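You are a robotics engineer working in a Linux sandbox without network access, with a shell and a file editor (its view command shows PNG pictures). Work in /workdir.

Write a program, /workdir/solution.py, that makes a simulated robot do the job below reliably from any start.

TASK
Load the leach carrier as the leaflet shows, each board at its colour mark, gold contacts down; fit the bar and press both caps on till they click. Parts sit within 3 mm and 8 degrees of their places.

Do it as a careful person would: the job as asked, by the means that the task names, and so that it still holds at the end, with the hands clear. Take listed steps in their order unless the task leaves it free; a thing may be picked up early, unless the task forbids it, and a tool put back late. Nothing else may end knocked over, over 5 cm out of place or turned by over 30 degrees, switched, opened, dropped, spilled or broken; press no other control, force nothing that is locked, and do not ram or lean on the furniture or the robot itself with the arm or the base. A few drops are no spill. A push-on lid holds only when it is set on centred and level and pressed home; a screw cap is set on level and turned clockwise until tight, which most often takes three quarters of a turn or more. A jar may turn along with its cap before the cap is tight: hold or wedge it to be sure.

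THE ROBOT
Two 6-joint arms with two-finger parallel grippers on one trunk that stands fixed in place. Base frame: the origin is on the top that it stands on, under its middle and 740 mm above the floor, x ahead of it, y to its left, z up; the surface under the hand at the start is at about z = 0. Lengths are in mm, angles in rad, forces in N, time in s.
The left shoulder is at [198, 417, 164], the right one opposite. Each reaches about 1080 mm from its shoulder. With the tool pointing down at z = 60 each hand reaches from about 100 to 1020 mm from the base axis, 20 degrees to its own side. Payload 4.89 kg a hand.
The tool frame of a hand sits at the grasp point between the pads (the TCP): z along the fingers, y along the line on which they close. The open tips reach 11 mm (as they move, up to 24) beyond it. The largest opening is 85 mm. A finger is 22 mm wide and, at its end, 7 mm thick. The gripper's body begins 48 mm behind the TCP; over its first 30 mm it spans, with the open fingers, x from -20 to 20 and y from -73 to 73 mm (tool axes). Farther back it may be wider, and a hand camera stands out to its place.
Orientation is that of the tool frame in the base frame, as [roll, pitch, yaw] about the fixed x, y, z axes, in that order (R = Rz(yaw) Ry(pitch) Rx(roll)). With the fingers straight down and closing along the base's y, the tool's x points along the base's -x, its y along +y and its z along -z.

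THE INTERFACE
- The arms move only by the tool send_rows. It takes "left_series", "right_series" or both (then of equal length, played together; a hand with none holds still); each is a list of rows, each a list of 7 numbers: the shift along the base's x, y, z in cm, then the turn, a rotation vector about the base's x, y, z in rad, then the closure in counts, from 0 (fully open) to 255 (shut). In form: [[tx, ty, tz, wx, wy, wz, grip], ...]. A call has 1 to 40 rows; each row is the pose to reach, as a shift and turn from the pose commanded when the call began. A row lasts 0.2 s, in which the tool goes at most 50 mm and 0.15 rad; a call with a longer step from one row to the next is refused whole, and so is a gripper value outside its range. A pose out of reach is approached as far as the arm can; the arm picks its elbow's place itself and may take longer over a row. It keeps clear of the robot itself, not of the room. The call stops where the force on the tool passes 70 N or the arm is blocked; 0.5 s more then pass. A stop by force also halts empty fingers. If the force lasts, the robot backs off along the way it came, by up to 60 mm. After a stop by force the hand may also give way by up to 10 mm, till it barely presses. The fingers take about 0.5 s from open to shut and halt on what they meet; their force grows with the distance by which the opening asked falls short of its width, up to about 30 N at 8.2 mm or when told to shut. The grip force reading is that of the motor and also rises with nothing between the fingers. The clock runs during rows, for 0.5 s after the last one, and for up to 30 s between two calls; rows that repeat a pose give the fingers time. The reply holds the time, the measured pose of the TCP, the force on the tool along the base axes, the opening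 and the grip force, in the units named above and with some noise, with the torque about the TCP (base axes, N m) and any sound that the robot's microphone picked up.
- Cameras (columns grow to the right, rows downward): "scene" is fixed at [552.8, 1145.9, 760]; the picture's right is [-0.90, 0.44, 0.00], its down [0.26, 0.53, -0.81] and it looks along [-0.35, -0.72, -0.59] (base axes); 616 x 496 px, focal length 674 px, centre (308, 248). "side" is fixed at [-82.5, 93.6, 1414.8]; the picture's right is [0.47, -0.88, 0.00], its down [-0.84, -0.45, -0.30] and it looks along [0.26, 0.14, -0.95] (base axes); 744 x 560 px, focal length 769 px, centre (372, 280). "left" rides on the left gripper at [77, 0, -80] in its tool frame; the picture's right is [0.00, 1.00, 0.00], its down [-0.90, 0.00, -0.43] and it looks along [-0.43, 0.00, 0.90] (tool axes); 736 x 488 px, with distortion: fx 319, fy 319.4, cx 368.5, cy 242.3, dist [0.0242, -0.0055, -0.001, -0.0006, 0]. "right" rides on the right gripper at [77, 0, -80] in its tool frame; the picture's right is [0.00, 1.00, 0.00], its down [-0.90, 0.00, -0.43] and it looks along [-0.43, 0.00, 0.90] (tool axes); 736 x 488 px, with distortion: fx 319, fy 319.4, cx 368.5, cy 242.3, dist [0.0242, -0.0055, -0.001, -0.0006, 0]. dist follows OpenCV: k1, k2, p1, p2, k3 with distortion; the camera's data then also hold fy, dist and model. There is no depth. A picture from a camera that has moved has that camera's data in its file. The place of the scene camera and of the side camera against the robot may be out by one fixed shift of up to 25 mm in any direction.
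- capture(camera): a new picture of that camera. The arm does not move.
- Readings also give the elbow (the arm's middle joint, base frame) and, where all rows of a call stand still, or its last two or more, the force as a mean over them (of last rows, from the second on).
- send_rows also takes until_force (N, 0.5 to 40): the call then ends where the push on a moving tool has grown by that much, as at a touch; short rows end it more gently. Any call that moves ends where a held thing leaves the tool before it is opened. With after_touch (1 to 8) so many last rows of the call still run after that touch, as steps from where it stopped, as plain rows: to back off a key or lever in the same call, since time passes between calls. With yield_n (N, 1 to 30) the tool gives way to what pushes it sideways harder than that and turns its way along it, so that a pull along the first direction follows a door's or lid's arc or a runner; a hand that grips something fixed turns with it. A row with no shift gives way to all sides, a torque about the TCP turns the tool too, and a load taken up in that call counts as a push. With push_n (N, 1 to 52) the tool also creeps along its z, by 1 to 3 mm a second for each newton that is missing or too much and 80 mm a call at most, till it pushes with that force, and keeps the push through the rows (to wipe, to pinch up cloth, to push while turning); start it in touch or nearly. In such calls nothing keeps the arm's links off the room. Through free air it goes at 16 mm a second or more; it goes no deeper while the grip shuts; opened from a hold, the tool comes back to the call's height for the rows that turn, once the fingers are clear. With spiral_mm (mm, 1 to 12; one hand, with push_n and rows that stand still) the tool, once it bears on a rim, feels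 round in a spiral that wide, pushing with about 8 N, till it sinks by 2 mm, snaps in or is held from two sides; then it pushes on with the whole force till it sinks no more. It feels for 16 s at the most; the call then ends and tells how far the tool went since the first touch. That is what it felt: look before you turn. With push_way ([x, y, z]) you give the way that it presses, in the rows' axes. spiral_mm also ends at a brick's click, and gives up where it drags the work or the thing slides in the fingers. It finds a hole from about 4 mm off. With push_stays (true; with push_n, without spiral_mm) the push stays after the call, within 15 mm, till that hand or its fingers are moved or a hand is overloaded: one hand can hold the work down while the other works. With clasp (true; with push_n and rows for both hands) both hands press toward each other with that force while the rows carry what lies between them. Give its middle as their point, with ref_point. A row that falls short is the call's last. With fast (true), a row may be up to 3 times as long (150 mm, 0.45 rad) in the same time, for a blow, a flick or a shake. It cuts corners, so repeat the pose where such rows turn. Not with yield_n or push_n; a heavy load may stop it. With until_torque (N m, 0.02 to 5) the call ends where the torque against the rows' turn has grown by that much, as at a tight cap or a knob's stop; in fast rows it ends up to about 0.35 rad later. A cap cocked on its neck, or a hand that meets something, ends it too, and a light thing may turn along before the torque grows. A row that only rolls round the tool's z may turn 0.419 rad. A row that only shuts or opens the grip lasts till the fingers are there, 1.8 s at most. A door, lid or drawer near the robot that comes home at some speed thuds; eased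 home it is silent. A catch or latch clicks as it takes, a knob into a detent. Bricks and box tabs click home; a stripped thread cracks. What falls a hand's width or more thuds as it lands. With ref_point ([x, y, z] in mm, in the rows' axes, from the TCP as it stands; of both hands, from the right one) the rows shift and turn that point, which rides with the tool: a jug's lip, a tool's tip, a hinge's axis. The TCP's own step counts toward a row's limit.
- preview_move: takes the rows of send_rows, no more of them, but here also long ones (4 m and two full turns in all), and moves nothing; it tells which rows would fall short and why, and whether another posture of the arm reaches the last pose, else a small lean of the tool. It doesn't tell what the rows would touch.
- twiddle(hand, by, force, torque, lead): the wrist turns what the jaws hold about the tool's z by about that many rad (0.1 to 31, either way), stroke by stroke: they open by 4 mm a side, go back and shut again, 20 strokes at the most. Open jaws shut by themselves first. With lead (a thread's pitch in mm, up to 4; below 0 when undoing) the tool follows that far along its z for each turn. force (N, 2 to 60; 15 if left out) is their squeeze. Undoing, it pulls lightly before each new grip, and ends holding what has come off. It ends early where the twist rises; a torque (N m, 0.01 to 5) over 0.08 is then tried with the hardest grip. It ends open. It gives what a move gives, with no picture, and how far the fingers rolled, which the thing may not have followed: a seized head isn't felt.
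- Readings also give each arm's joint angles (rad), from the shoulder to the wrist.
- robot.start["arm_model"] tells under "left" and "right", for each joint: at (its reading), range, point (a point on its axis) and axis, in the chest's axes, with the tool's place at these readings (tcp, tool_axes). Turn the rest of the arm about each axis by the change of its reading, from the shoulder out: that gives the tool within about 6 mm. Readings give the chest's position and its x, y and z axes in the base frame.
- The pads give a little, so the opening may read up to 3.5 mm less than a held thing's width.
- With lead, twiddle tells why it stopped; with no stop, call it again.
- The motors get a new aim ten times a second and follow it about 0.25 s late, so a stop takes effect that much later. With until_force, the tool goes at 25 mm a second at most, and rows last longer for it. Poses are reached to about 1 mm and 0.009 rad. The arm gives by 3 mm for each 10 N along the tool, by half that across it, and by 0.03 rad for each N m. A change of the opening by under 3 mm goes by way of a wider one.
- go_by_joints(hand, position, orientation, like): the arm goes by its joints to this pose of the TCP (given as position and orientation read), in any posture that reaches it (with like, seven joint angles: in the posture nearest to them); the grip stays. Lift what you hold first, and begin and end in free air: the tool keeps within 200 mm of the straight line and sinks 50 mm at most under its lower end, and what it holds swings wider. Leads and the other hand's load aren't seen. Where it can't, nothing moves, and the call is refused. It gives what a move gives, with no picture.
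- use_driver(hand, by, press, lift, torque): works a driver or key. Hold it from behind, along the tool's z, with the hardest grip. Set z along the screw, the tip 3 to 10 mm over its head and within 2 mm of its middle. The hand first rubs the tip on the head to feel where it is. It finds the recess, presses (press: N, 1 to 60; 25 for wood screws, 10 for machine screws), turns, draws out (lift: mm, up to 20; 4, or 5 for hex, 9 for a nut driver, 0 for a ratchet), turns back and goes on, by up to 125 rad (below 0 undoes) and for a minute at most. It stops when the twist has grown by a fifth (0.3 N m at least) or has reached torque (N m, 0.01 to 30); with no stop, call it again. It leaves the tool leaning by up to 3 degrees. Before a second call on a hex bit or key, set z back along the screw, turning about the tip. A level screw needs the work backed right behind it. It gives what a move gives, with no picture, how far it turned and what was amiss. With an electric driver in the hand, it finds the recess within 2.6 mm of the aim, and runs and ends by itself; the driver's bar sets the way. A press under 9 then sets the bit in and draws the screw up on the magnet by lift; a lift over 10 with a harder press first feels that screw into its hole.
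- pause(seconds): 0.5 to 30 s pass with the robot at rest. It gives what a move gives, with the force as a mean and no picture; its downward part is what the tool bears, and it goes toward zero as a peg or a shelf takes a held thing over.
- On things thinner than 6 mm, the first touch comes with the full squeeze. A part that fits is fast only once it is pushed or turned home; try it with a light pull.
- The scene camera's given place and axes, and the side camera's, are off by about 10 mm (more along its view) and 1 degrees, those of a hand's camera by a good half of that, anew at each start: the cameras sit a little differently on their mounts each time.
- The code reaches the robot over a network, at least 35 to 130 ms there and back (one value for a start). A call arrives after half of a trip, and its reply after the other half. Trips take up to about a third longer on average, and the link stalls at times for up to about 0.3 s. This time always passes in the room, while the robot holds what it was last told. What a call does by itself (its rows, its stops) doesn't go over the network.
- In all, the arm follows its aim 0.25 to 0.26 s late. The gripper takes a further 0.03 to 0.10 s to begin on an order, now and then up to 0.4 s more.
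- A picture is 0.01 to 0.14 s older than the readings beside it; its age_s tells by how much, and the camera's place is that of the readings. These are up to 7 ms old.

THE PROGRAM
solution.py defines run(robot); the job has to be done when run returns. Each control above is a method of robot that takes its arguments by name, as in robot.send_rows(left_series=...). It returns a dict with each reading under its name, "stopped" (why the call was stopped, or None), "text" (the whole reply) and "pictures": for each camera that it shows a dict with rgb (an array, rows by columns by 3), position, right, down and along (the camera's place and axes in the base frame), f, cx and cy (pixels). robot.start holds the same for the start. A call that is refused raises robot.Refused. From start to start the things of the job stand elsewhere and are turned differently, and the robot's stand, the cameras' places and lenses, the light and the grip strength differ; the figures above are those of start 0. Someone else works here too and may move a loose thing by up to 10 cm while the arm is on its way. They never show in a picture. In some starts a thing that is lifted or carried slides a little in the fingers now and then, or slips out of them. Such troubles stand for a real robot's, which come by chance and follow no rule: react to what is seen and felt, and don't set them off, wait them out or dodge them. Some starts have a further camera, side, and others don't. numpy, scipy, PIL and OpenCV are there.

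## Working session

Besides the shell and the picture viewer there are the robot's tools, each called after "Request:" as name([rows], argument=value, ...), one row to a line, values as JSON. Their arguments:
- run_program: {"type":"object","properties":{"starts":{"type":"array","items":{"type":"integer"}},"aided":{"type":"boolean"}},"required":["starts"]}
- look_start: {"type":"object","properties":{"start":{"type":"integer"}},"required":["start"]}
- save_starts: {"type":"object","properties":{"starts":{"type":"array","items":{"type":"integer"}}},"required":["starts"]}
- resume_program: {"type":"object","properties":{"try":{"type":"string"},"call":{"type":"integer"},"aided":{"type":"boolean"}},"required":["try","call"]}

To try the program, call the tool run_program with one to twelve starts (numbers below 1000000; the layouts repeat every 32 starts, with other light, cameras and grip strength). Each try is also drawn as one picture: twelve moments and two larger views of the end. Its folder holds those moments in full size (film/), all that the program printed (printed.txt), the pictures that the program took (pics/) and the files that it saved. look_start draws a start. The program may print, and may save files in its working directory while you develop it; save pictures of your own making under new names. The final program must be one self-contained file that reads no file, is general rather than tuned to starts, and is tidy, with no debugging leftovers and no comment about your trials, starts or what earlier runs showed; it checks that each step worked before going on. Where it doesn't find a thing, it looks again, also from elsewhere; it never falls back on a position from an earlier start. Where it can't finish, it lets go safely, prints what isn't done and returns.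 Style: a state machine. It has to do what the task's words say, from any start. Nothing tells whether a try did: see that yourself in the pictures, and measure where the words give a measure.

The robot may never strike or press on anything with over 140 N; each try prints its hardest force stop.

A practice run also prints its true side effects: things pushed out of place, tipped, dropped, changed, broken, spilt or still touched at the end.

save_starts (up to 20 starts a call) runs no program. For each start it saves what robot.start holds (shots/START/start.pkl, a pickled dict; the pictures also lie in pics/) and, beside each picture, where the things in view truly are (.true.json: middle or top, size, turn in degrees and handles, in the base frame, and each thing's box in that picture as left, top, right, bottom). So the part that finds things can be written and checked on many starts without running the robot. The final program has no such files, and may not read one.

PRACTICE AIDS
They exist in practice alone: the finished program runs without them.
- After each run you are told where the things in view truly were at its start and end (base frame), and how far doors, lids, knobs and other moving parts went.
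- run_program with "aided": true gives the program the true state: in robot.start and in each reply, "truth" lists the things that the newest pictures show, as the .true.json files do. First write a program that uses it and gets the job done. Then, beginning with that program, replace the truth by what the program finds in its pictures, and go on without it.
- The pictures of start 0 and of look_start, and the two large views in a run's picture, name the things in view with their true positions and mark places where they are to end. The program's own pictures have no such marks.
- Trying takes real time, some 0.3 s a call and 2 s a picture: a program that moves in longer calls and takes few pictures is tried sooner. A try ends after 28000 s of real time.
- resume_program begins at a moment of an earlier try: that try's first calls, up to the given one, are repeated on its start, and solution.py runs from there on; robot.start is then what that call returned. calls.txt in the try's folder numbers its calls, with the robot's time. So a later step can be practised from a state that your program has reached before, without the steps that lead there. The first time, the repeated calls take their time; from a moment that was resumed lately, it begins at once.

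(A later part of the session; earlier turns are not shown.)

Request:
run_program(starts=[2,11,12], aided=true)

```text
start 2: the program ran to its end; ended at 465 s after 230 calls; force stops 0; side effects: none; picture: runs/027_start2/film.png
truly, at the start (base frame, mm): leach carrier middle [317.0, 129.0, 29.0], turned -90.0 degrees; green desktop board middle [314.0, 415.0, 23.0], turned 3.0 degrees; green desktop board middle [319.0, 327.0, 23.0], turned 3.0 degrees; green desktop board middle [421.0, -94.0, 23.0], turned 14.0 degrees; yellow divider middle [318.0, 349.0, 23.0], turned 3.0 degrees; blue laptop board middle [280.0, 391.0, 23.0], turned 3.0 degrees; blue laptop board middle [352.0, 395.0, 23.0], turned 3.0 degrees; blue laptop board middle [380.0, -81.0, 23.0], turned 14.0 degrees; blue laptop board middle [450.0, -64.0, 23.0], turned 14.0 degrees; blue laptop board middle [401.0, -166.0, 23.0], turned 14.0 degrees; blue laptop board middle [471.0, -149.0, 23.0], turned 14.0 degrees; yellow divider middle [426.0, -115.0, 23.0], turned 14.0 degrees; red desktop board middle [313.0, 437.0, 23.0], turned 3.0 degrees; red desktop board middle [317.0, 371.0, 23.0], turned 3.0 degrees; red desktop board middle [431.0, -136.0, 23.0], turned 14.0 degrees; grey clamp bar middle [469.0, 143.0, 24.0], turned -77.0 degrees
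truly, at the end (base frame, mm): leach carrier middle [317.0, 129.0, 29.0], turned -90.0 degrees; green desktop board middle [315.0, 415.0, 23.0], turned 3.0 degrees; green desktop board middle [319.0, 327.0, 23.0], turned 3.0 degrees; green desktop board middle [421.0, -94.0, 23.0], turned 14.0 degrees; yellow divider middle [285.0, 350.0, 18.0], turned 4.0 degrees; blue laptop board middle [280.0, 391.0, 23.0], turned 3.0 degrees; blue laptop board middle [352.0, 395.0, 23.0], turned 3.0 degrees; blue laptop board middle [380.0, -81.0, 23.0], turned 14.0 degrees; blue laptop board middle [450.0, -64.0, 23.0], turned 14.0 degrees; blue laptop board middle [401.0, -166.0, 23.0], turned 14.0 degrees; blue laptop board middle [471.0, -149.0, 23.0], turned 14.0 degrees; yellow divider middle [426.0, -115.0, 23.0], turned 14.0 degrees; red desktop board middle [313.0, 437.0, 23.0], turned 3.0 degrees; red desktop board middle [317.0, 372.0, 23.0], turned 3.0 degrees; red desktop board middle [431.0, -136.0, 23.0], turned 14.0 degrees; grey clamp bar middle [469.0, 143.0, 24.0], turned -77.0 degrees
PICK_BOARD: a part slipped out of the fingers
LIFT_STRAY: no hand reaches a part
LIFT_STRAY: no hand reaches a part
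LIFT_STRAY: no hand reaches a part
LIFT_STRAY: no hand reaches a part
LIFT_STRAY: no hand reaches a part
LIFT_STRAY: no hand reaches a part
LIFT_STRAY: no hand reaches a part
LIFT_STRAY: no hand reaches a part
LIFT_STRAY: no hand reaches a part
LIFT_STRAY: no hand reaches a part
Not done: 2 yellow board(s), 3 green board(s), 6 blue board(s), 3 red board(s), the bar, a cap, a cap
calls 230 pics 51 real 331

start 11: the program ran to its end; ended at 785 s after 450 calls; force stops 0; side effects: none; picture: runs/027_start11/film.png
truly, at the start (base frame, mm): leach carrier middle [227.0, 126.0, 29.0], turned -166.0 degrees; green desktop board middle [324.0, 374.0, 23.0], turned 2.0 degrees; green desktop board middle [327.0, 286.0, 23.0], turned 2.0 degrees; green desktop board middle [241.0, -100.0, 23.0], turned -24.0 degrees; yellow divider middle [326.0, 308.0, 23.0], turned 2.0 degrees; blue laptop board middle [288.0, 351.0, 23.0], turned 2.0 degrees; blue laptop board middle [360.0, 353.0, 23.0], turned 2.0 degrees; blue laptop board middle [217.0, -66.0, 23.0], turned -24.0 degrees; blue laptop board middle [283.0, -94.0, 23.0], turned -24.0 degrees; blue laptop board middle [182.0, -146.0, 23.0], turned -24.0 degrees; blue laptop board middle [248.0, -175.0, 23.0], turned -24.0 degrees; yellow divider middle [232.0, -120.0, 23.0], turned -24.0 degrees; red desktop board middle [323.0, 396.0, 23.0], turned 2.0 degrees; red desktop board middle [325.0, 330.0, 23.0], turned 2.0 degrees; red desktop board middle [224.0, -140.0, 23.0], turned -24.0 degrees; grey clamp bar middle [460.0, 96.0, 24.0], turned -89.0 degrees
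truly, at the end (base frame, mm): leach carrier middle [227.0, 126.0, 29.0], turned -166.0 degrees; green desktop board middle [285.0, 140.0, 23.0], turned -76.0 degrees; green desktop board middle [305.0, 145.0, 23.0], turned -76.0 degrees; green desktop board middle [324.0, 149.0, 27.0], turned -76.0 degrees; yellow divider middle [188.0, 115.0, 23.0], turned -76.0 degrees; blue laptop board middle [288.0, 350.0, 23.0], turned 2.0 degrees; blue laptop board middle [360.0, 352.0, 23.0], turned 2.0 degrees; blue laptop board middle [217.0, -65.0, 23.0], turned -24.0 degrees; blue laptop board middle [283.0, -93.0, 23.0], turned -24.0 degrees; blue laptop board middle [182.0, -145.0, 23.0], turned -24.0 degrees; blue laptop board middle [248.0, -174.0, 23.0], turned -24.0 degrees; yellow divider middle [266.0, 135.0, 23.0], turned -76.0 degrees; red desktop board middle [322.0, 395.0, 23.0], turned 2.0 degrees; red desktop board middle [324.0, 329.0, 23.0], turned 2.0 degrees; red desktop board middle [224.0, -139.0, 23.0], turned -24.0 degrees; grey clamp bar middle [460.0, 96.0, 24.0], turned -89.0 degrees
PICK_BOARD: a part slipped out of the fingers
PICK_BOARD: a part slipped out of the fingers
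PICK_BOARD: a part slipped out of the fingers
PICK_BOARD: a part slipped out of the fingers
PICK_BOARD: a part slipped out of the fingers
RESEAT_BOARD: the fingers met something on their way to a part
RESEAT_BOARD: the fingers met something on their way to a part
RESEAT_BOARD: the fingers met something on their way to a part
 yaw)
  File "solution.py", line 1556, in views_around
    views += itertools.islice(self.views(poses), 1)
  File "solution.py", line 1537, in views
    if costs[k] < TOO_STRAINED and self.use(hand).try_travel(poses[k], FULL_GAP):
                                   ~~~~~~~~~~~~~~~~~~~~~~~~~^^^^^^^^^^^^^^^^^^^^
  File "solution.py", line 1175, in try_travel
    stops = self.route(target)
  File "solution.py", line 1138, in route
    if self.can_pass([*rise, *detour, *fall, target], unwind=True):
       ~~~~~~~~~~~~~^^^^^^^^^^^^^^^^^^^^^^^^^^^^^^^^^^^^^^^^^^^^^^
  File "solution.py", line 1128, in can_pass
    reply = self.robot.preview_move(**self._rows(self._path(stops, 150.0, 0.7, unwind)))
  File "solution.py", line 2101, in call
    if _D['n'] > _D.get('cap', 1600): raise SystemError('call cap')
                                      ^^^^^^^^^^^^^^^^^^^^^^^^^^^^^
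SystemError: call cap

calls 451 pics 71 real 518

start 12: the program ran to its end; ended at 766 s after 450 calls; force stops 0; side effects: none; picture: runs/027_start12/film.png
truly, at the start (base frame, mm): leach carrier middle [222.0, 119.0, 29.0], turned 2.0 degrees; green desktop board middle [268.0, 376.0, 23.0], turned -16.0 degrees; green desktop board middle [243.0, 291.0, 23.0], turned -16.0 degrees; green desktop board middle [287.0, -49.0, 23.0], turned -18.0 degrees; yellow divider middle [249.0, 312.0, 23.0], turned -16.0 degrees; blue laptop board middle [227.0, 365.0, 23.0], turned -16.0 degrees; blue laptop board middle [296.0, 344.0, 23.0], turned -16.0 degrees; blue laptop board middle [259.0, -17.0, 23.0], turned -18.0 degrees; blue laptop board middle [328.0, -40.0, 23.0], turned -18.0 degrees; blue laptop board middle [232.0, -101.0, 23.0], turned -18.0 degrees; blue laptop board middle [300.0, -123.0, 23.0], turned -18.0 degrees; yellow divider middle [280.0, -70.0, 23.0], turned -18.0 degrees; red desktop board middle [274.0, 397.0, 23.0], turned -16.0 degrees; red desktop board middle [255.0, 333.0, 23.0], turned -16.0 degrees; red desktop board middle [273.0, -91.0, 23.0], turned -18.0 degrees; grey clamp bar middle [423.0, 170.0, 24.0], turned -90.0 degrees
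truly, at the end (base frame, mm): leach carrier middle [222.0, 119.0, 29.0], turned 2.0 degrees; green desktop board middle [143.0, 116.0, 23.0], turned 92.0 degrees; green desktop board middle [162.0, 116.0, 23.0], turned 92.0 degrees; green desktop board middle [122.0, 115.0, 23.0], turned 92.0 degrees; yellow divider middle [183.0, 117.0, 23.0], turned -88.0 degrees; blue laptop board middle [389.0, 97.0, 14.0], turned -148.0 degrees; blue laptop board middle [295.0, 344.0, 23.0], turned -17.0 degrees; blue laptop board middle [259.0, -18.0, 23.0], turned -18.0 degrees; blue laptop board middle [328.0, -40.0, 23.0], turned -18.0 degrees; blue laptop board middle [232.0, -101.0, 23.0], turned -18.0 degrees; blue laptop board middle [300.0, -124.0, 23.0], turned -18.0 degrees; yellow divider middle [262.0, 120.0, 23.0], turned -88.0 degrees; red desktop board middle [274.0, 397.0, 23.0], turned -17.0 degrees; red desktop board middle [254.0, 334.0, 23.0], turned -17.0 degrees; red desktop board middle [273.0, -92.0, 23.0], turned -18.0 degrees; grey clamp bar middle [429.0, 171.0, 24.0], turned -89.0 degrees
PICK_BOARD: a part slipped out of the fingers
PICK_BOARD: a part slipped out of the fingers
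PICK_BOARD: a part slipped out of the fingers
PICK_BOARD: a part slipped out of the fingers
PICK_BOARD: a part slipped out of the fingers
PICK_BOARD: a part slipped out of the fingers
y", line 1850, in drag_stray
    tool, hand = self.approach_stray(pressing_tools(stray, trays), 0.0), self.hand
                 ~~~~~~~~~~~~~~~~~~~^^^^^^^^^^^^^^^^^^^^^^^^^^^^^^^^^^^
  File "solution.py", line 1508, in approach_stray
    tool = self.easiest(tools, cost=cost)
  File "solution.py", line 1498, in easiest
    if self.use(hand).route(tool):
       ~~~~~~~~~~~~~~~~~~~~^^^^^^
  File "solution.py", line 1138, in route
    if self.can_pass([*rise, *detour, *fall, target], unwind=True):
       ~~~~~~~~~~~~~^^^^^^^^^^^^^^^^^^^^^^^^^^^^^^^^^^^^^^^^^^^^^^
  File "solution.py", line 1128, in can_pass
    reply = self.robot.preview_move(**self._rows(self._path(stops, 150.0, 0.7, unwind)))
  File "solution.py", line 2101, in call
    if _D['n'] > _D.get('cap', 1600): raise SystemError('call cap')
                                      ^^^^^^^^^^^^^^^^^^^^^^^^^^^^^
SystemError: call cap

calls 451 pics 71 real 515
```

```bash
cd /workdir; wc -l src/*.py; ls runs | tail -20
```

```text
   266 src/p1_geometry.py
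   358 src/p2_vision.py
   386 src/p3_parts.py
   250 src/p4_hand.py
   146 src/p5_grasps.py
   679 src/p6_job.py
  2085 total
019_start5
019_start6
019_start7
020_start5
021_start2
021_start8
021_start9
022_start11
022_start12
022_start2
022_start6
023_start11
023_start12
023_start2
024_start12
025_start12
026_start12
027_start11
027_start12
027_start2
```

```bash
cd /workdir; cat src/p6_job.py
```

```text
# ---------------------------------------------------------------------------------------------
# The state machine

class State(Enum):
    SURVEY = auto()
    CALIBRATE = auto()
    READ_RACKS = auto()
    CHOOSE_BOARD = auto()
    PICK_BOARD = auto()
    INSERT_BOARD = auto()
    CHECK_BOARD = auto()
    RESEAT_BOARD = auto()
    FIND_STRAY = auto()
    PINCH_STRAY = auto()
    RIGHT_STRAY = auto()
    DRAG_STRAY = auto()
    LIFT_STRAY = auto()
    HAND_OVER = auto()
    PICK_BAR = auto()
    FIT_BAR = auto()
    CHECK_BAR = auto()
    PICK_CAP = auto()
    FIT_CAP = auto()
    PRESS_CAP = auto()
    WITHDRAW = auto()
    GIVE_UP = auto()
    END = auto()


CARRYING = (State.INSERT_BOARD, State.HAND_OVER, State.FIT_BAR, State.FIT_CAP)
MOST_VISITS = 12


class Job:
    """What is known of the bench, and one method for each state, which gives the next state.

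    Every board is either in a filled berth or among the strays; one in the fingers is a stray too.
    """

    def __init__(self, robot):
        self.hands = [Hand(robot, "left"), Hand(robot, "right")]
        self.hand = self.hands[0]
        self.carrier = new_carrier(np.eye(4))
        self.racks, self.strays = [], []
        self.bare_posts = [-POST_X, POST_X]
        self.visits = Counter()     # states entered since the last part was put in its place
        self.tried = []             # tool poses at which a stray board has been tried since then
        self.transfer = self.stray = self.post = None
        self.held = None        # the pose of the held part in the tool's frame
        self.height = None      # how far the board just let go stands above its seat
        self.ground = None      # the bench round a stray board, seen from above

    @property
    def trays(self):
        return [self.carrier, *self.racks]

    @property
    def holder(self):
        return next((hand for hand in self.hands if hand.holding), None)

    def boards(self, colour):
        return [berth for rack in self.racks for berth in rack.berths if berth.filled and berth.colour == colour]

    def gaps(self, colour):
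        return [berth for berth in self.carrier.berths if not berth.filled and berth.colour == colour]

    def undone(self):
        steps = [f"{len(self.gaps(colour))} {colour} board(s)" for colour in LOADING_ORDER if self.gaps(colour)]
        return steps + ["the bar"] * (not self.carrier.bar_fitted) + ["a cap"] * len(self.bare_posts)

    def note_progress(self):
        self.visits.clear()
        self.tried.clear()

    # Choosing hands and poses

    def use(self, hand):
        """Puts this hand to work and the other out of its way."""
        for other in self.hands:
            if other is not hand:
                other.park()
        self.hand = hand
        return hand

    def easiest(self, tools, hands=None, cost=lambda tool: 0.0):
        """The easiest of these tool poses that a hand can reach; that hand is put to work."""
        options = [(hand.effort(tool) + cost(tool) + 1.5 * (hand is not self.hand), hand, tool)
                   for hand in hands or self.hands for tool in tools if hand.strain(tool) < TOO_STRAINED]
        for _, hand, tool in sorted(options, key=lambda option: option[0])[:12]:
            if self.use(hand).route(tool):
                return tool
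        raise Trouble("no hand reaches a part")

    def approach_stray(self, tools, gap):
        """Brings a hand above the best of these tool poses at the stray board, and gives that pose."""
        def cost(tool):
            tips = apply(tool, FINGERTIPS)
            repeats = sum(distance(tips, other) < 10 for other in self.tried)
            return distance(tips, self.stray.centre) / 10 + 20 * (1 - self.clear_share(apply(tool, FINGER_PRINTS))) + 6 * repeats
        tool = self.easiest(tools, cost=cost)
        self.tried.append(apply(tool, FINGERTIPS))
        self.hand.travel(raised(tool, HOVER), gap)
        return tool

    def plan(self, source, targets, grasps):
        """The easiest transfer that a hand can really make; that hand is put to work."""
        rankings = [rank_transfers(hand, source, targets, grasps) for hand in self.hands]
        for ranking in sorted(filter(None, rankings), key=lambda r: r[0][0] + 1.5 * (r[0][1].hand is not self.hand)):
            hand, verdicts = self.use(ranking[0][1].hand), {}
            for cost, transfer in ranking:
                for place in (transfer.source, transfer.target):
                    key = place, transfer.grasp.tobytes()
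                    if key not in verdicts and len(verdicts) < 30:
                        verdicts[key] = bool(hand.route(raised(place.frame @ transfer.grasp, -2.0)))
                    if not verdicts.get(key):
                        break
                else:
                    trace_log("PLAN", transfer.hand.name, transfer.source.colour, np.round(transfer.source.frame[:2, 3]), "->", transfer.target.x, transfer.target.y, "cost", round(cost, 1), "grasp", np.round(transfer.grasp[:3, 3]), np.round(transfer.grasp[0, 2], 2))  #DBG
                    return transfer
        raise Trouble(f"no hand can bring a {source.colour} board to the carrier")

    # Looking about

    def views(self, poses, hands=None, most=4):
        """Pictures from the easiest of these tool poses, by the hand at work first."""
        for hand in hands or sorted(self.hands, key=lambda h: h is not self.hand):
            costs = [hand.effort(tool) + 0.15 * k for k, tool in enumerate(poses)]
            for k in np.argsort(costs)[:most]:
                if costs[k] < TOO_STRAINED and self.use(hand).try_travel(poses[k], FULL_GAP):
                    yield hand.look()

    def overviews(self):
        """Pictures of the whole bench, each from another place."""
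        yield from self.views([PARK["left"]], self.hands[:1])
        for spot, yaw in (((330, 300, 0), -1.0), ((330, -60, 0), 0.8), ((300, 120, 0), 0.0)):
            yield from itertools.islice(self.views([viewpoint(spot, yaw + turn, 520, 0.2) for turn in (0, 0.5, -0.5)]), 1)

    def views_over(self, point, height, yaw=0.0):
        """Pictures from straight above a point, facing along yaw or against it if that is easy."""
        turns = np.radians([0, 180, 25, -25, 155, -155, 55, -55, 125, -125, 90, -90])
        return self.views([viewpoint(point, yaw + turn, height, 0.1) for turn in turns], most=3)

    def views_around(self, point, yaw):
        """One picture from above a point and one from either side of the line that runs along yaw."""
        views = list(itertools.islice(self.views_over(point, 230, yaw), 1))
        for side in (1, -1):
            poses = [viewpoint(point, yaw + side * np.pi / 2 + turn, 215, 0.42) for turn in (0, 0.4, -0.4, 0.8, -0.8)]
            views += itertools.islice(self.views(poses), 1)
        return views

    def relocate(self, tray):
        """Looks for a tray round its last place, and tells whether it was found."""
        others = [other for other in self.trays if other is not tray]
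        for view in self.views_over(tray.centre, 290 if tray.is_carrier else 230, heading(tray.frame) + np.pi / 2):
            if tray.is_carrier:
                rough = spot_carrier(view, tray, tray.centre, 120)
                frame = None if rough is None else fit_carrier(view, tray, rough, 8.0)
            else:
                frame = spot_boards(view, tray, tray.centre, 120, others)
            if frame is not None:
                tray.frame = frame
                return True
        return False

    def sight_carrier(self, view):
        """Brings the carrier's frame up to date, and tells whether this view was enough for that."""
        frame = fit_carrier(view, self.carrier, self.carrier.frame)
        if frame is not None:
            self.carrier.frame = frame
        elif not self.relocate(self.carrier):
            raise Trouble("the carrier is lost from sight")
        return frame is not None

    # States: finding the carrier and the boards

    def survey(self):
        for view in self.overviews():
            frame = spot_carrier(view, self.carrier, BENCH_MIDDLE, 230)
            if frame is not None:
                self.carrier.frame = frame
                return State.CALIBRATE
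        raise Trouble("the carrier is nowhere to be seen")

    def calibrate(self):
        carrier, evidence = self.carrier, 0.0
        for hand in sorted(self.hands, key=lambda h: h is not self.hand):
            views = []
            for quarter, (aside, height, lean) in enumerate(2 * [(100, 300, 0.15), (0, 175, 0.6)]):
                yaw = heading(carrier.frame) + quarter * np.pi / 2
                poses = [viewpoint(apply(carrier.frame @ pose(yaw=quarter * np.pi / 2), (0, share * aside, TRAY_TOP)),
                                   yaw + turn, height + more, lean + leaning)
                         for share in (1, 0)
                         for more, leaning in ((0, 0), (20, 0.25), (50, -0.3)) for turn in (0, 0.3, -0.3)]
                views += itertools.islice(self.views(poses, [hand]), 1)
            result = calibrate(views, carrier)
            if result is None:
                raise Trouble(f"the {hand.name} camera could not be calibrated")
            hand.mount, carrier.frame = result
            evidence += sum(mark_evidence(view, carrier) for view in views)
            hand.gains = hand.gains * white_balance(views, carrier)
            trace_log("marks", evidence)  #DBG
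        if abs(evidence) < 0.5:
            raise Trouble("the carrier's colour marks cannot be read")
        if evidence < 0:
            carrier.frame = carrier.frame @ HALF_TURN
        return State.READ_RACKS

    def read_racks(self):
        self.racks = []
        for overview in self.overviews():
            for middle in spot_racks(overview, self.carrier):
                if not any(rack.covers(middle, 20.0) for rack in self.racks):
                    self.add_rack(middle)
            if all(len(self.boards(colour)) >= len(self.gaps(colour)) for colour in LOADING_ORDER):
                return State.CHOOSE_BOARD
        raise Trouble("not all boards were found")

    def add_rack(self, middle):
        rack = next(filter(None, (identify_rack(view, middle) for view in self.views_over(middle, 190))), None)
        if rack is None:
            return
        poses = [viewpoint(rack.centre + (0, 0, BOARD_TOP), heading(rack.frame) + turn, 200, lean)
                 for lean in (0.55, 0.7) for turn in (0, np.pi, 0.4, -0.4, np.pi + 0.4, np.pi - 0.4)]
        for view in self.views(poses):
            berths = read_rack(view, rack)
            if berths:
                rack.berths = berths
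                trace_log("RACK", np.round(rack.centre, 1), round(np.degrees(heading(rack.frame)), 1), [(b.colour[0], b.chips, b.filled) for b in rack.berths])  #DBG
                self.racks.append(rack)
                return

    # States: loading the boards

    def choose_board(self):
        colour = next((colour for colour in LOADING_ORDER if self.gaps(colour)), None)
        if colour is None:
            return State.PICK_BAR
        self.stray = next((stray for stray in self.strays if stray.colour == colour), None)
        if self.stray:
            return State.FIND_STRAY
        # The board that is farthest from the right arm has the fewest berths to choose from.
        source = max(self.boards(colour), key=lambda berth: distance(berth.frame[:3, 3], ARM_BASE["right"]))
        self.transfer = self.plan(source, self.gaps(colour), board_grasps(source.length))
        return State.PICK_BOARD

    def vacate(self, berth):
        """Counts a berth's board among the strays from now on."""
        berth.filled = False
        self.strays.append(Stray(berth.colour, berth.frame))
        return self.strays[-1]

    def fill(self, berth, stray):
        berth.filled = True
        self.strays.remove(stray)

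    def pinch_faces(self, board, grasp, gap):
        """Takes the board that stands at this frame by its faces."""
        depth = -apply(grasp, FINGERTIPS)[2]
        self.hand.pinch(board @ grasp, gap, -(depth + 5.0) * board[:3, 2], FACE_PINCH, (1.5, 0.7, 2.0))
        along, _, height = apply(inverse(self.hand.tool @ inverse(grasp)), board[:3, 3])
        self.held = inverse(grasp) @ pose(along, 0.0, height)

    def pick_board(self):
        hand, source, grasp = self.hand, self.transfer.source, self.transfer.grasp
        hand.travel(raised(source.frame @ grasp, HOVER), LOOKING_GAP)
        view = hand.look()
        board = standing_board(view, source)
        if board is None or not rack_matches(view, source.tray):
            before = source.frame
            self.relocate(source.tray)
            if distance(before[:3, 3], source.frame[:3, 3]) > 3.0 or self.visits[State.PICK_BOARD] == 1:
                return State.CHOOSE_BOARD
            if board is None:
                self.vacate(source)
                return State.CHOOSE_BOARD
            self.use(hand).travel(view.tool, LOOKING_GAP)
        self.pinch_faces(board, grasp, PICK_GAP)
        self.stray = self.vacate(source)
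        hand.rise()
        return State.INSERT_BOARD

    def backdrops(self):
        """Tool poses from which the held board's end stands out against a plain strip of the carrier."""
        carrier, target = self.carrier, self.transfer.target
        taken = [berth.x for berth in carrier.berths if berth.filled]
        strips = [*(carrier.slot_xs[1:] - CARRIER_PITCH / 2), -120.0, 120.0]
        for x in sorted(strips, key=lambda x: abs(x - target.x) + 300 * any(abs(x - t) < 15 for t in taken)):
            board = shifted(target.frame, (x - target.x) * carrier.frame[:3, 0] + (0, 0, HOVER))
            eye = apply(inverse(board), self.hand.camera_at(board @ inverse(self.held)).eye)
            yield board @ pose(y=0.4 * eye[1]) @ inverse(self.held)

    def insert_board(self):
        hand, target = self.use(self.holder), self.transfer.target
        for tool in itertools.islice((tool for tool in self.backdrops() if hand.try_travel(tool)), 3):
            view = hand.look()
            if not self.sight_carrier(view):
                return State.INSERT_BOARD
            shift = held_board_shift(view, view.tool @ self.held, target.length)
            trace_log("end shift", shift)  #DBG
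            if shift is not None:
                self.held = self.held @ pose(shift)
                break
        seat = target.frame @ inverse(self.held)
        entry = (TRAY_TOP + 1.5 if target.colour == "yellow" else STOP_TOP + 2.0) - SLOT_FLOOR
        hand.travel(raised(seat, HOVER))
        if not hand.feel_down(seat[2, 3] + 14.0, 3.0, 4.0):
            hand.settle(raised(seat, entry), apply(self.held, (0, 0, -BOARD_HEIGHT)), (0.3, 0.9, 0.9))
        elif hand.tool[2, 3] > seat[2, 3] + 18.0:
            raise Trouble("something is in the way of a board")
        if not carrier_in_place(hand.look(), self.carrier) and self.visits[State.INSERT_BOARD] < 4:
            raise Trouble("the carrier has moved")
< truncated lines 314-380 >
...h and self.visits[State.RESEAT_BOARD] < 3 and self.visits[State.CHECK_BOARD] < 5:
            self.transfer = self.plan(berth, [berth], board_grasps(berth.length))
            self.hand.travel(raised(berth.frame @ self.transfer.grasp, HOVER), 0.0)
            return State.CHECK_BOARD
        if prop_of(stray, trays):
            return State.RIGHT_STRAY
        if stray_grasps(stray, trays)[1]:
            return State.PINCH_STRAY
        lying = lying_frame(stray, trays)
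        return State.LIFT_STRAY if lying is not None and edge_grasps(lying, stray.length, trays) else State.DRAG_STRAY

    def pinch_stray(self):
        """Takes a board that still stands, more or less."""
        stray = self.stray
        gap, grasps = stray_grasps(stray, self.trays)
        self.transfer = self.plan(stray, self.gaps(stray.colour), grasps)
        hand, grasp = self.hand, self.transfer.grasp
        hand.travel(stray.frame @ pose(z=HOVER) @ grasp, LOOKING_GAP)
        board = standing_board(hand.look(), stray)
        self.pinch_faces(stray.frame if board is None else board, grasp, gap)
        hand.rise()
        return State.INSERT_BOARD

    def right_stray(self):
        """Borrows the board on which the stray leans, pushes the stray upright with it and puts it back."""
        stray, prop = self.stray, prop_of(self.stray, self.trays)
        along, across, _ = apply(inverse(prop.frame), stray.centre)
        along = np.clip(along, 12 - prop.length / 2, prop.length / 2 - 12)
        tools = [prop.frame @ pose(along + offset, yaw=yaw) @ tool_pose(0.0, 0.0, tip_reach(0.0) - PROP_DEPTH)
                 for offset in (0.0, 30.0, -30.0) for yaw in (0.0, np.pi) if abs(along + offset) < prop.length / 2 - 11]
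        tool = self.easiest([tool for tool in tools if not prop.tray.is_carrier or clears_posts(tool, prop.tray)],
                            cost=lambda tool: distance(tool[:3, 3], stray.centre) / 10)
        hand, grasp = self.hand, inverse(prop.frame) @ tool
        hand.travel(raised(tool, HOVER), LOOKING_GAP)
        board = standing_board(hand.look(), prop)
        self.pinch_faces(prop.frame if board is None else board, grasp, 14.0)
        self.stray = self.vacate(prop)
        gripped = hand.tool
        clear = raised(gripped, TRAY_TOP + 2.0 - SLOT_FLOOR)
        hand.move(clear)
        hand.feel(np.sign(across) * (prop.tray.pitch - 2.0) * prop.frame[:3, 1] + (0, 0, 14.0), 3.0)
        hand.move(raised(clear, 14.0))
        hand.settle(clear, apply(self.held, (0, 0, -BOARD_HEIGHT)), (0.4, 0.9, 0.9))
        hand.feel_down(gripped[2, 3] + 1.0, 2.0)
        hand.set_gap(RELEASE_GAP)
        height = hand.touch(gripped, BOARD_TOP)
        if height is not None and abs(height) < (0.9 if prop.tray.is_carrier else 4.0):
            self.fill(prop, self.stray)
        hand.rise()
        return State.CHOOSE_BOARD

    def clear_share(self, points):
        """The share of these points that lies on a tray, on the stray board or on the bare bench."""
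        own = np.abs(apply(inverse(self.stray.frame), points)[:, 0]) < self.stray.length / 2 + 5
        own &= np.linalg.norm(np.cross(points - self.stray.centre, self.stray.frame[:3, 0]), axis=1) < 22
        return np.mean(own | (ground_level(points, self.trays) > 0) | (self.ground.pick(self.ground.bareness(), points) > 0))

    def drag_stray(self):
        """Draws a fallen board to where it lies flat and free, with the fingertips pressed on it."""
        stray, trays = self.stray, self.trays
        lying = lying_frame(stray, trays)
        shifts = drags(lying, stray.length, trays, self.clear_share) if lying is not None else []
        shifts = shifts[:3] + slides(stray)
        shift = shifts[(self.visits[State.DRAG_STRAY] - 1) // 2 % len(shifts)]
        tool, hand = self.approach_stray(pressing_tools(stray, trays), 0.0), self.hand
        trace_log("DRAG", np.round(shift))  #DBG
        if not hand.feel_down(tool[2, 3] - 12.0, 3.0, 3.0):
            raise Trouble("the fingertips missed a fallen board")
        hand.wipe(shift, 4.0)
        stray.frame = shifted(stray.frame, shift)
        hand.rise()
        return State.FIND_STRAY

    def lift_stray(self):
        """Takes a board that lies flat by its long edges."""
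        stray = self.stray
        lying = lying_frame(stray, self.trays)
        tool, hand = self.approach_stray(edge_grasps(lying, stray.length, self.trays), EDGE_GAP), self.hand
        if not hand.feel_down(tool[2, 3] + 10.0, 3.0, 4.0):
            hand.settle(raised(tool, 8.0), FINGERTIPS, (1.5, 1.0, 2.0))
            hand.feel_down(tool[2, 3] - 3.0, 2.0, 1.0)
        if hand.tool[2, 3] > tool[2, 3] + 1.5:
            raise Trouble("the fingers met something beside a fallen board")
        hand.grasp(BOARD_HEIGHT - 1.4, BOARD_HEIGHT + 2.0, BOARD_HEIGHT - 2.7)
        flat = inverse(hand.tool) @ raised(lying, 1.0)
        flat[1, 3] = 0.0
        self.held = flat
        hand.rise()
        view = hand.look()
        side = contacts_side(view, view.tool @ flat, stray.length)
        self.held = flat @ pose(roll=side * np.pi / 2) @ pose(z=BOARD_HEIGHT / 2)
        return State.HAND_OVER

    def hand_over(self):
        """Passes a board that is held by its edges to the other hand, which takes it by its faces."""
        giver, colour = self.use(self.holder), self.stray.colour
        taker = next(hand for hand in self.hands if hand is not giver)
        grip = inverse(self.held)
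        side = apply(grip, FINGERTIPS)[0]
        grasps = [(cost, grasp) for cost, grasp in board_grasps(self.stray.length)
                  if cost < 1 and (side - grasp[0, 3]) * np.sign(side) > HANDS_APART]
        options = [(giver.effort(frame @ grip) + cost, transfer) for frame in handover_frames(giver, self.held)
                   for cost, transfer in rank_transfers(taker, Stray(colour, frame), self.gaps(colour), grasps)[:2]]
        for _, transfer in sorted(options, key=lambda option: option[0])[:12]:
            board, grasp = transfer.source.frame, transfer.grasp
            if (giver.try_travel(board @ grip)
                    and taker.can_pass([board @ pose(z=HOVER) @ grasp, board @ grasp], unwind=True)):
                break
        else:
            raise Trouble("the hands cannot meet")
        trace_log("HANDOVER", giver.name, np.round(board[:3, 3]), np.round(grasp[:3, 3]), round(_, 1))  #DBG
        board, self.transfer, self.hand = giver.tool @ self.held, transfer, taker
        taker.travel(board @ pose(z=HOVER) @ grasp, LOOKING_GAP)
        taker.look()  #DBG
        try:
            self.pinch_faces(board, grasp, 24.0)
        except Trouble:
            taker.move(board @ pose(z=HOVER) @ grasp)
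            raise
        giver.set_gap(EDGE_GAP + 4)
        giver.move(giver.tool @ pose(z=-HOVER))
        taker.picked_at = giver.picked_at
        return State.INSERT_BOARD

    # States: the bar

    def bar_seats(self):
        return [self.carrier.frame @ pose(z=POST_SHOULDER, yaw=yaw) @ BAR_GRASP for yaw in (0.0, np.pi)]

    def pick_bar(self):
        bar = next((f for f in (spot_bar(view, self.trays) for view in self.overviews()) if f is not None), None)
        if bar is None:
            self.relocate(self.carrier)
            return State.CHECK_BAR
        hands = [hand for hand in self.hands if min(map(hand.strain, self.bar_seats())) < TOO_STRAINED / 2]
        tool = self.easiest([bar @ BAR_GRASP, bar @ HALF_TURN @ BAR_GRASP], hands)
        hand, bar = self.hand, tool @ inverse(BAR_GRASP)
        hand.travel(bar @ pose(-40.0, 0.0, 70.0) @ BAR_GRASP, FULL_GAP)
        bar = fit_bar(hand.look(), bar)
        if bar is None:
            raise Trouble("the bar is not where it was")
        hand.pinch(bar @ BAR_GRASP, BAR_GAP, (0.0, 0.0, -24.0), (HANDLE_WIDTH - 4, HANDLE_WIDTH + 2), (0.6, 1.0, 2.0))
        along, _, height = apply(inverse(hand.tool @ inverse(BAR_GRASP)), bar[:3, 3])
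        self.held = inverse(BAR_GRASP) @ pose(along, 0.0, height)
        hand.rise(SAFE_HEIGHT + 20)
        return State.FIT_BAR

    def lower_over_pins(self, seat, force):
        """Lowers the held part to its seat. If it stays on top of a pin, it has slid in the fingers:
        then it is tried a little to either side."""
        hand, entry = self.hand, PIN_TOP + 8.0 - (seat @ self.held)[2, 3]
        hand.move(raised(seat, entry + 12.0))
        for along in (0.0, 2.5, -2.5, 5.0, -5.0, 7.5, -7.5):
            hand.settle(raised(seat @ pose(along), entry), self.held[:3, 3], (0.4, 0.4, 1.5))
            hand.feel_down(seat[2, 3] - 2.0, force, 1.5)
            trace_log("LOWERED", along, np.round(hand.tool[:3, 3] - seat[:3, 3], 2), hand.heard_snap)  #DBG
            if hand.tool[2, 3] < seat[2, 3] + 6.5:
                return
            hand.move(raised(hand.tool, 6.0))
        raise Trouble("a part does not go over its pin")

    def fit_bar(self):
        hand = self.use(self.holder)
        bar = self.easiest(self.bar_seats(), [hand]) @ inverse(BAR_GRASP)
        hand.travel(bar @ pose(-45.0, 0.0, 55.0) @ inverse(self.held))
        if not self.sight_carrier(hand.look()):
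            return State.FIT_BAR
        seat = turned_like(self.carrier.frame @ pose(z=POST_SHOULDER), bar) @ inverse(self.held)
        hand.move(raised(seat, 55.0))
        self.lower_over_pins(seat, 5.0)
        if not carrier_in_place(hand.look(), self.carrier) and self.visits[State.FIT_BAR] < 4:
            raise Trouble("the carrier has moved")
        hand.set_gap(BAR_GAP)
        return State.CHECK_BAR

    def check_bar(self):
        tool = self.easiest(self.bar_seats())
        if distance(self.hand.tool[:3, 3], tool[:3, 3]) > 12:
            self.hand.travel(raised(tool, HOVER))
        height = self.hand.touch(tool, POST_SHOULDER + HANDLE_TOP)
        self.hand.rise(SAFE_HEIGHT + 20)
        if height is None or abs(height) > 2.0:
            raise Trouble("the bar is not on its posts")
        self.carrier.bar_fitted = True
        self.note_progress()
        return State.PICK_CAP

    # States: the caps

    def cap_seat(self, post):
        return apply(self.carrier.frame, (post, 0.0, POST_SHOULDER + BAR_THICKNESS))

    def cap_seats(self, post):
        return cap_grasps(self.cap_seat(post), heading(self.carrier.frame))

    def pick_cap(self):
        if not self.bare_posts:
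            return State.WITHDRAW
        for view in self.overviews():
            places = spot_caps(view, self.trays)[:len(self.bare_posts)]
            if places:
                break
        else:
            raise Trouble("no cap is to be seen")
        place = max(places, key=lambda p: distance(p, ARM_BASE["right"]))
        top = TopView(view, 0.0, CAP_AREA, 3.0)
        crowded = top.valid & ~top.bareness() & ~top.near(place, 20)
        strains = {(hand, post): min(map(hand.strain, self.cap_seats(post))) for hand in self.hands for post in self.bare_posts}
        hands = [hand for (hand, _), strain in strains.items() if strain < TOO_STRAINED / 2]
        tool = self.easiest(cap_grasps(place), list(dict.fromkeys(hands)),
                            lambda tool: 20 * top.pick(crowded, apply(tool, GRIPPER_OUTLINE)).mean())
        hand = self.hand
        self.post = min(self.bare_posts, key=lambda post: strains[hand, post])
        hand.travel(raised(tool, 70.0), 60.0)
        exact = fit_cap(hand.look(), place)
        if exact is None:
            raise Trouble("a cap is not where it was")
        hand.pinch(shifted(tool, exact - place), CAP_GAP, (0.0, 0.0, -18.0),
                   (2 * CAP_RADIUS - 4, 2 * CAP_RADIUS + 2), (0.6, 1.0, 2.0))
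        self.held = pose(*apply(inverse(hand.tool), exact) * (1, 0, 1))
        hand.rise(SAFE_HEIGHT + 20)
        return State.FIT_CAP

    def fit_cap(self):
        hand = self.use(self.holder)
        tool = self.easiest(self.cap_seats(self.post), [hand])
        hand.travel(raised(tool, 50.0))
        if not self.sight_carrier(hand.look()):
            return State.FIT_CAP
        seat = shifted(tool, self.cap_seat(self.post) - apply(tool, self.held[:3, 3]))
        hand.heard_snap = False
        self.lower_over_pins(seat, 10.0)
        if not hand.heard_snap:
            hand.feel_down(seat[2, 3] - 9.0, 18.0, 1.0)
        trace_log("CAP", np.round(hand.tool[:3, 3] - seat[:3, 3], 2), hand.heard_snap)  #DBG
        hand.set_gap(CAP_GAP)
        return State.PRESS_CAP

    def press_cap(self):
        """Feels for the cap's top, and presses on it unless the cap has clicked already."""
        hand, seat = self.hand, self.cap_seat(self.post)
        height = hand.touch(shifted(hand.tool, (seat - hand.tool[:3, 3]) * (1, 1, 0)), seat[2] + CAP_HEIGHT)
        if height is not None and height > -2.5 and not hand.heard_snap:
            hand.feel_down(hand.tool[2, 3] - 16.0, 35.0, 1.0)
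        hand.rise(SAFE_HEIGHT + 20)
        if height is None or not hand.heard_snap:
            raise Trouble("a cap has not clicked")
        self.bare_posts.remove(self.post)
        self.note_progress()
        return State.PICK_CAP

    # States: ending, and what follows trouble

    def withdraw(self):
        for hand in self.hands:
            hand.park()
        return State.END

    def give_up(self):
        """Sets down what is still held where it was picked up."""
        hand = self.holder
        if hand:
            self.use(hand).try_travel(raised(hand.picked_at, HOVER))
            hand.feel_down(hand.picked_at[2, 3] - 10.0, 3.0, 3.0)
            hand.set_gap(hand.gap + 6.0)
            hand.rise(SAFE_HEIGHT + 20)
        return State.WITHDRAW

    def recover(self, state, trouble):
        """The state to go on with after trouble in this one."""
        if state in (State.GIVE_UP, State.WITHDRAW):
            return State.END
        if isinstance(trouble, Dropped) and self.stray in self.strays:
            self.stray.frame = trouble.tool @ self.held
        if self.holder and state in CARRYING:
            return state
        if self.holder:
            self.holder.set_gap(self.holder.gap + 4.0)
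        if state in (State.SURVEY, State.CALIBRATE):
            return State.SURVEY
        if state is State.READ_RACKS:
            return State.READ_RACKS
        return State.PICK_CAP if self.carrier.bar_fitted else State.CHOOSE_BOARD


def run(robot):
    job, state = Job(robot), State.SURVEY
    job, state = resume(robot, job, state)  #DBG
    while state is not State.END:
        checkpoint(job, state)  #DBG
        job.visits[state] += 1
        if job.visits[state] > MOST_VISITS:
            state = State.GIVE_UP
        try:
            state = getattr(job, state.name.lower())()
        except (Trouble, robot.Refused) as trouble:
            print(f"{state.name}: {trouble}")
            trace_log("TROUBLE", state.name, repr(trouble))  #DBG
            state = job.recover(state, trouble)
    print("Not done: " + ", ".join(job.undone()) if job.undone() else "The carrier is loaded and closed.")
```

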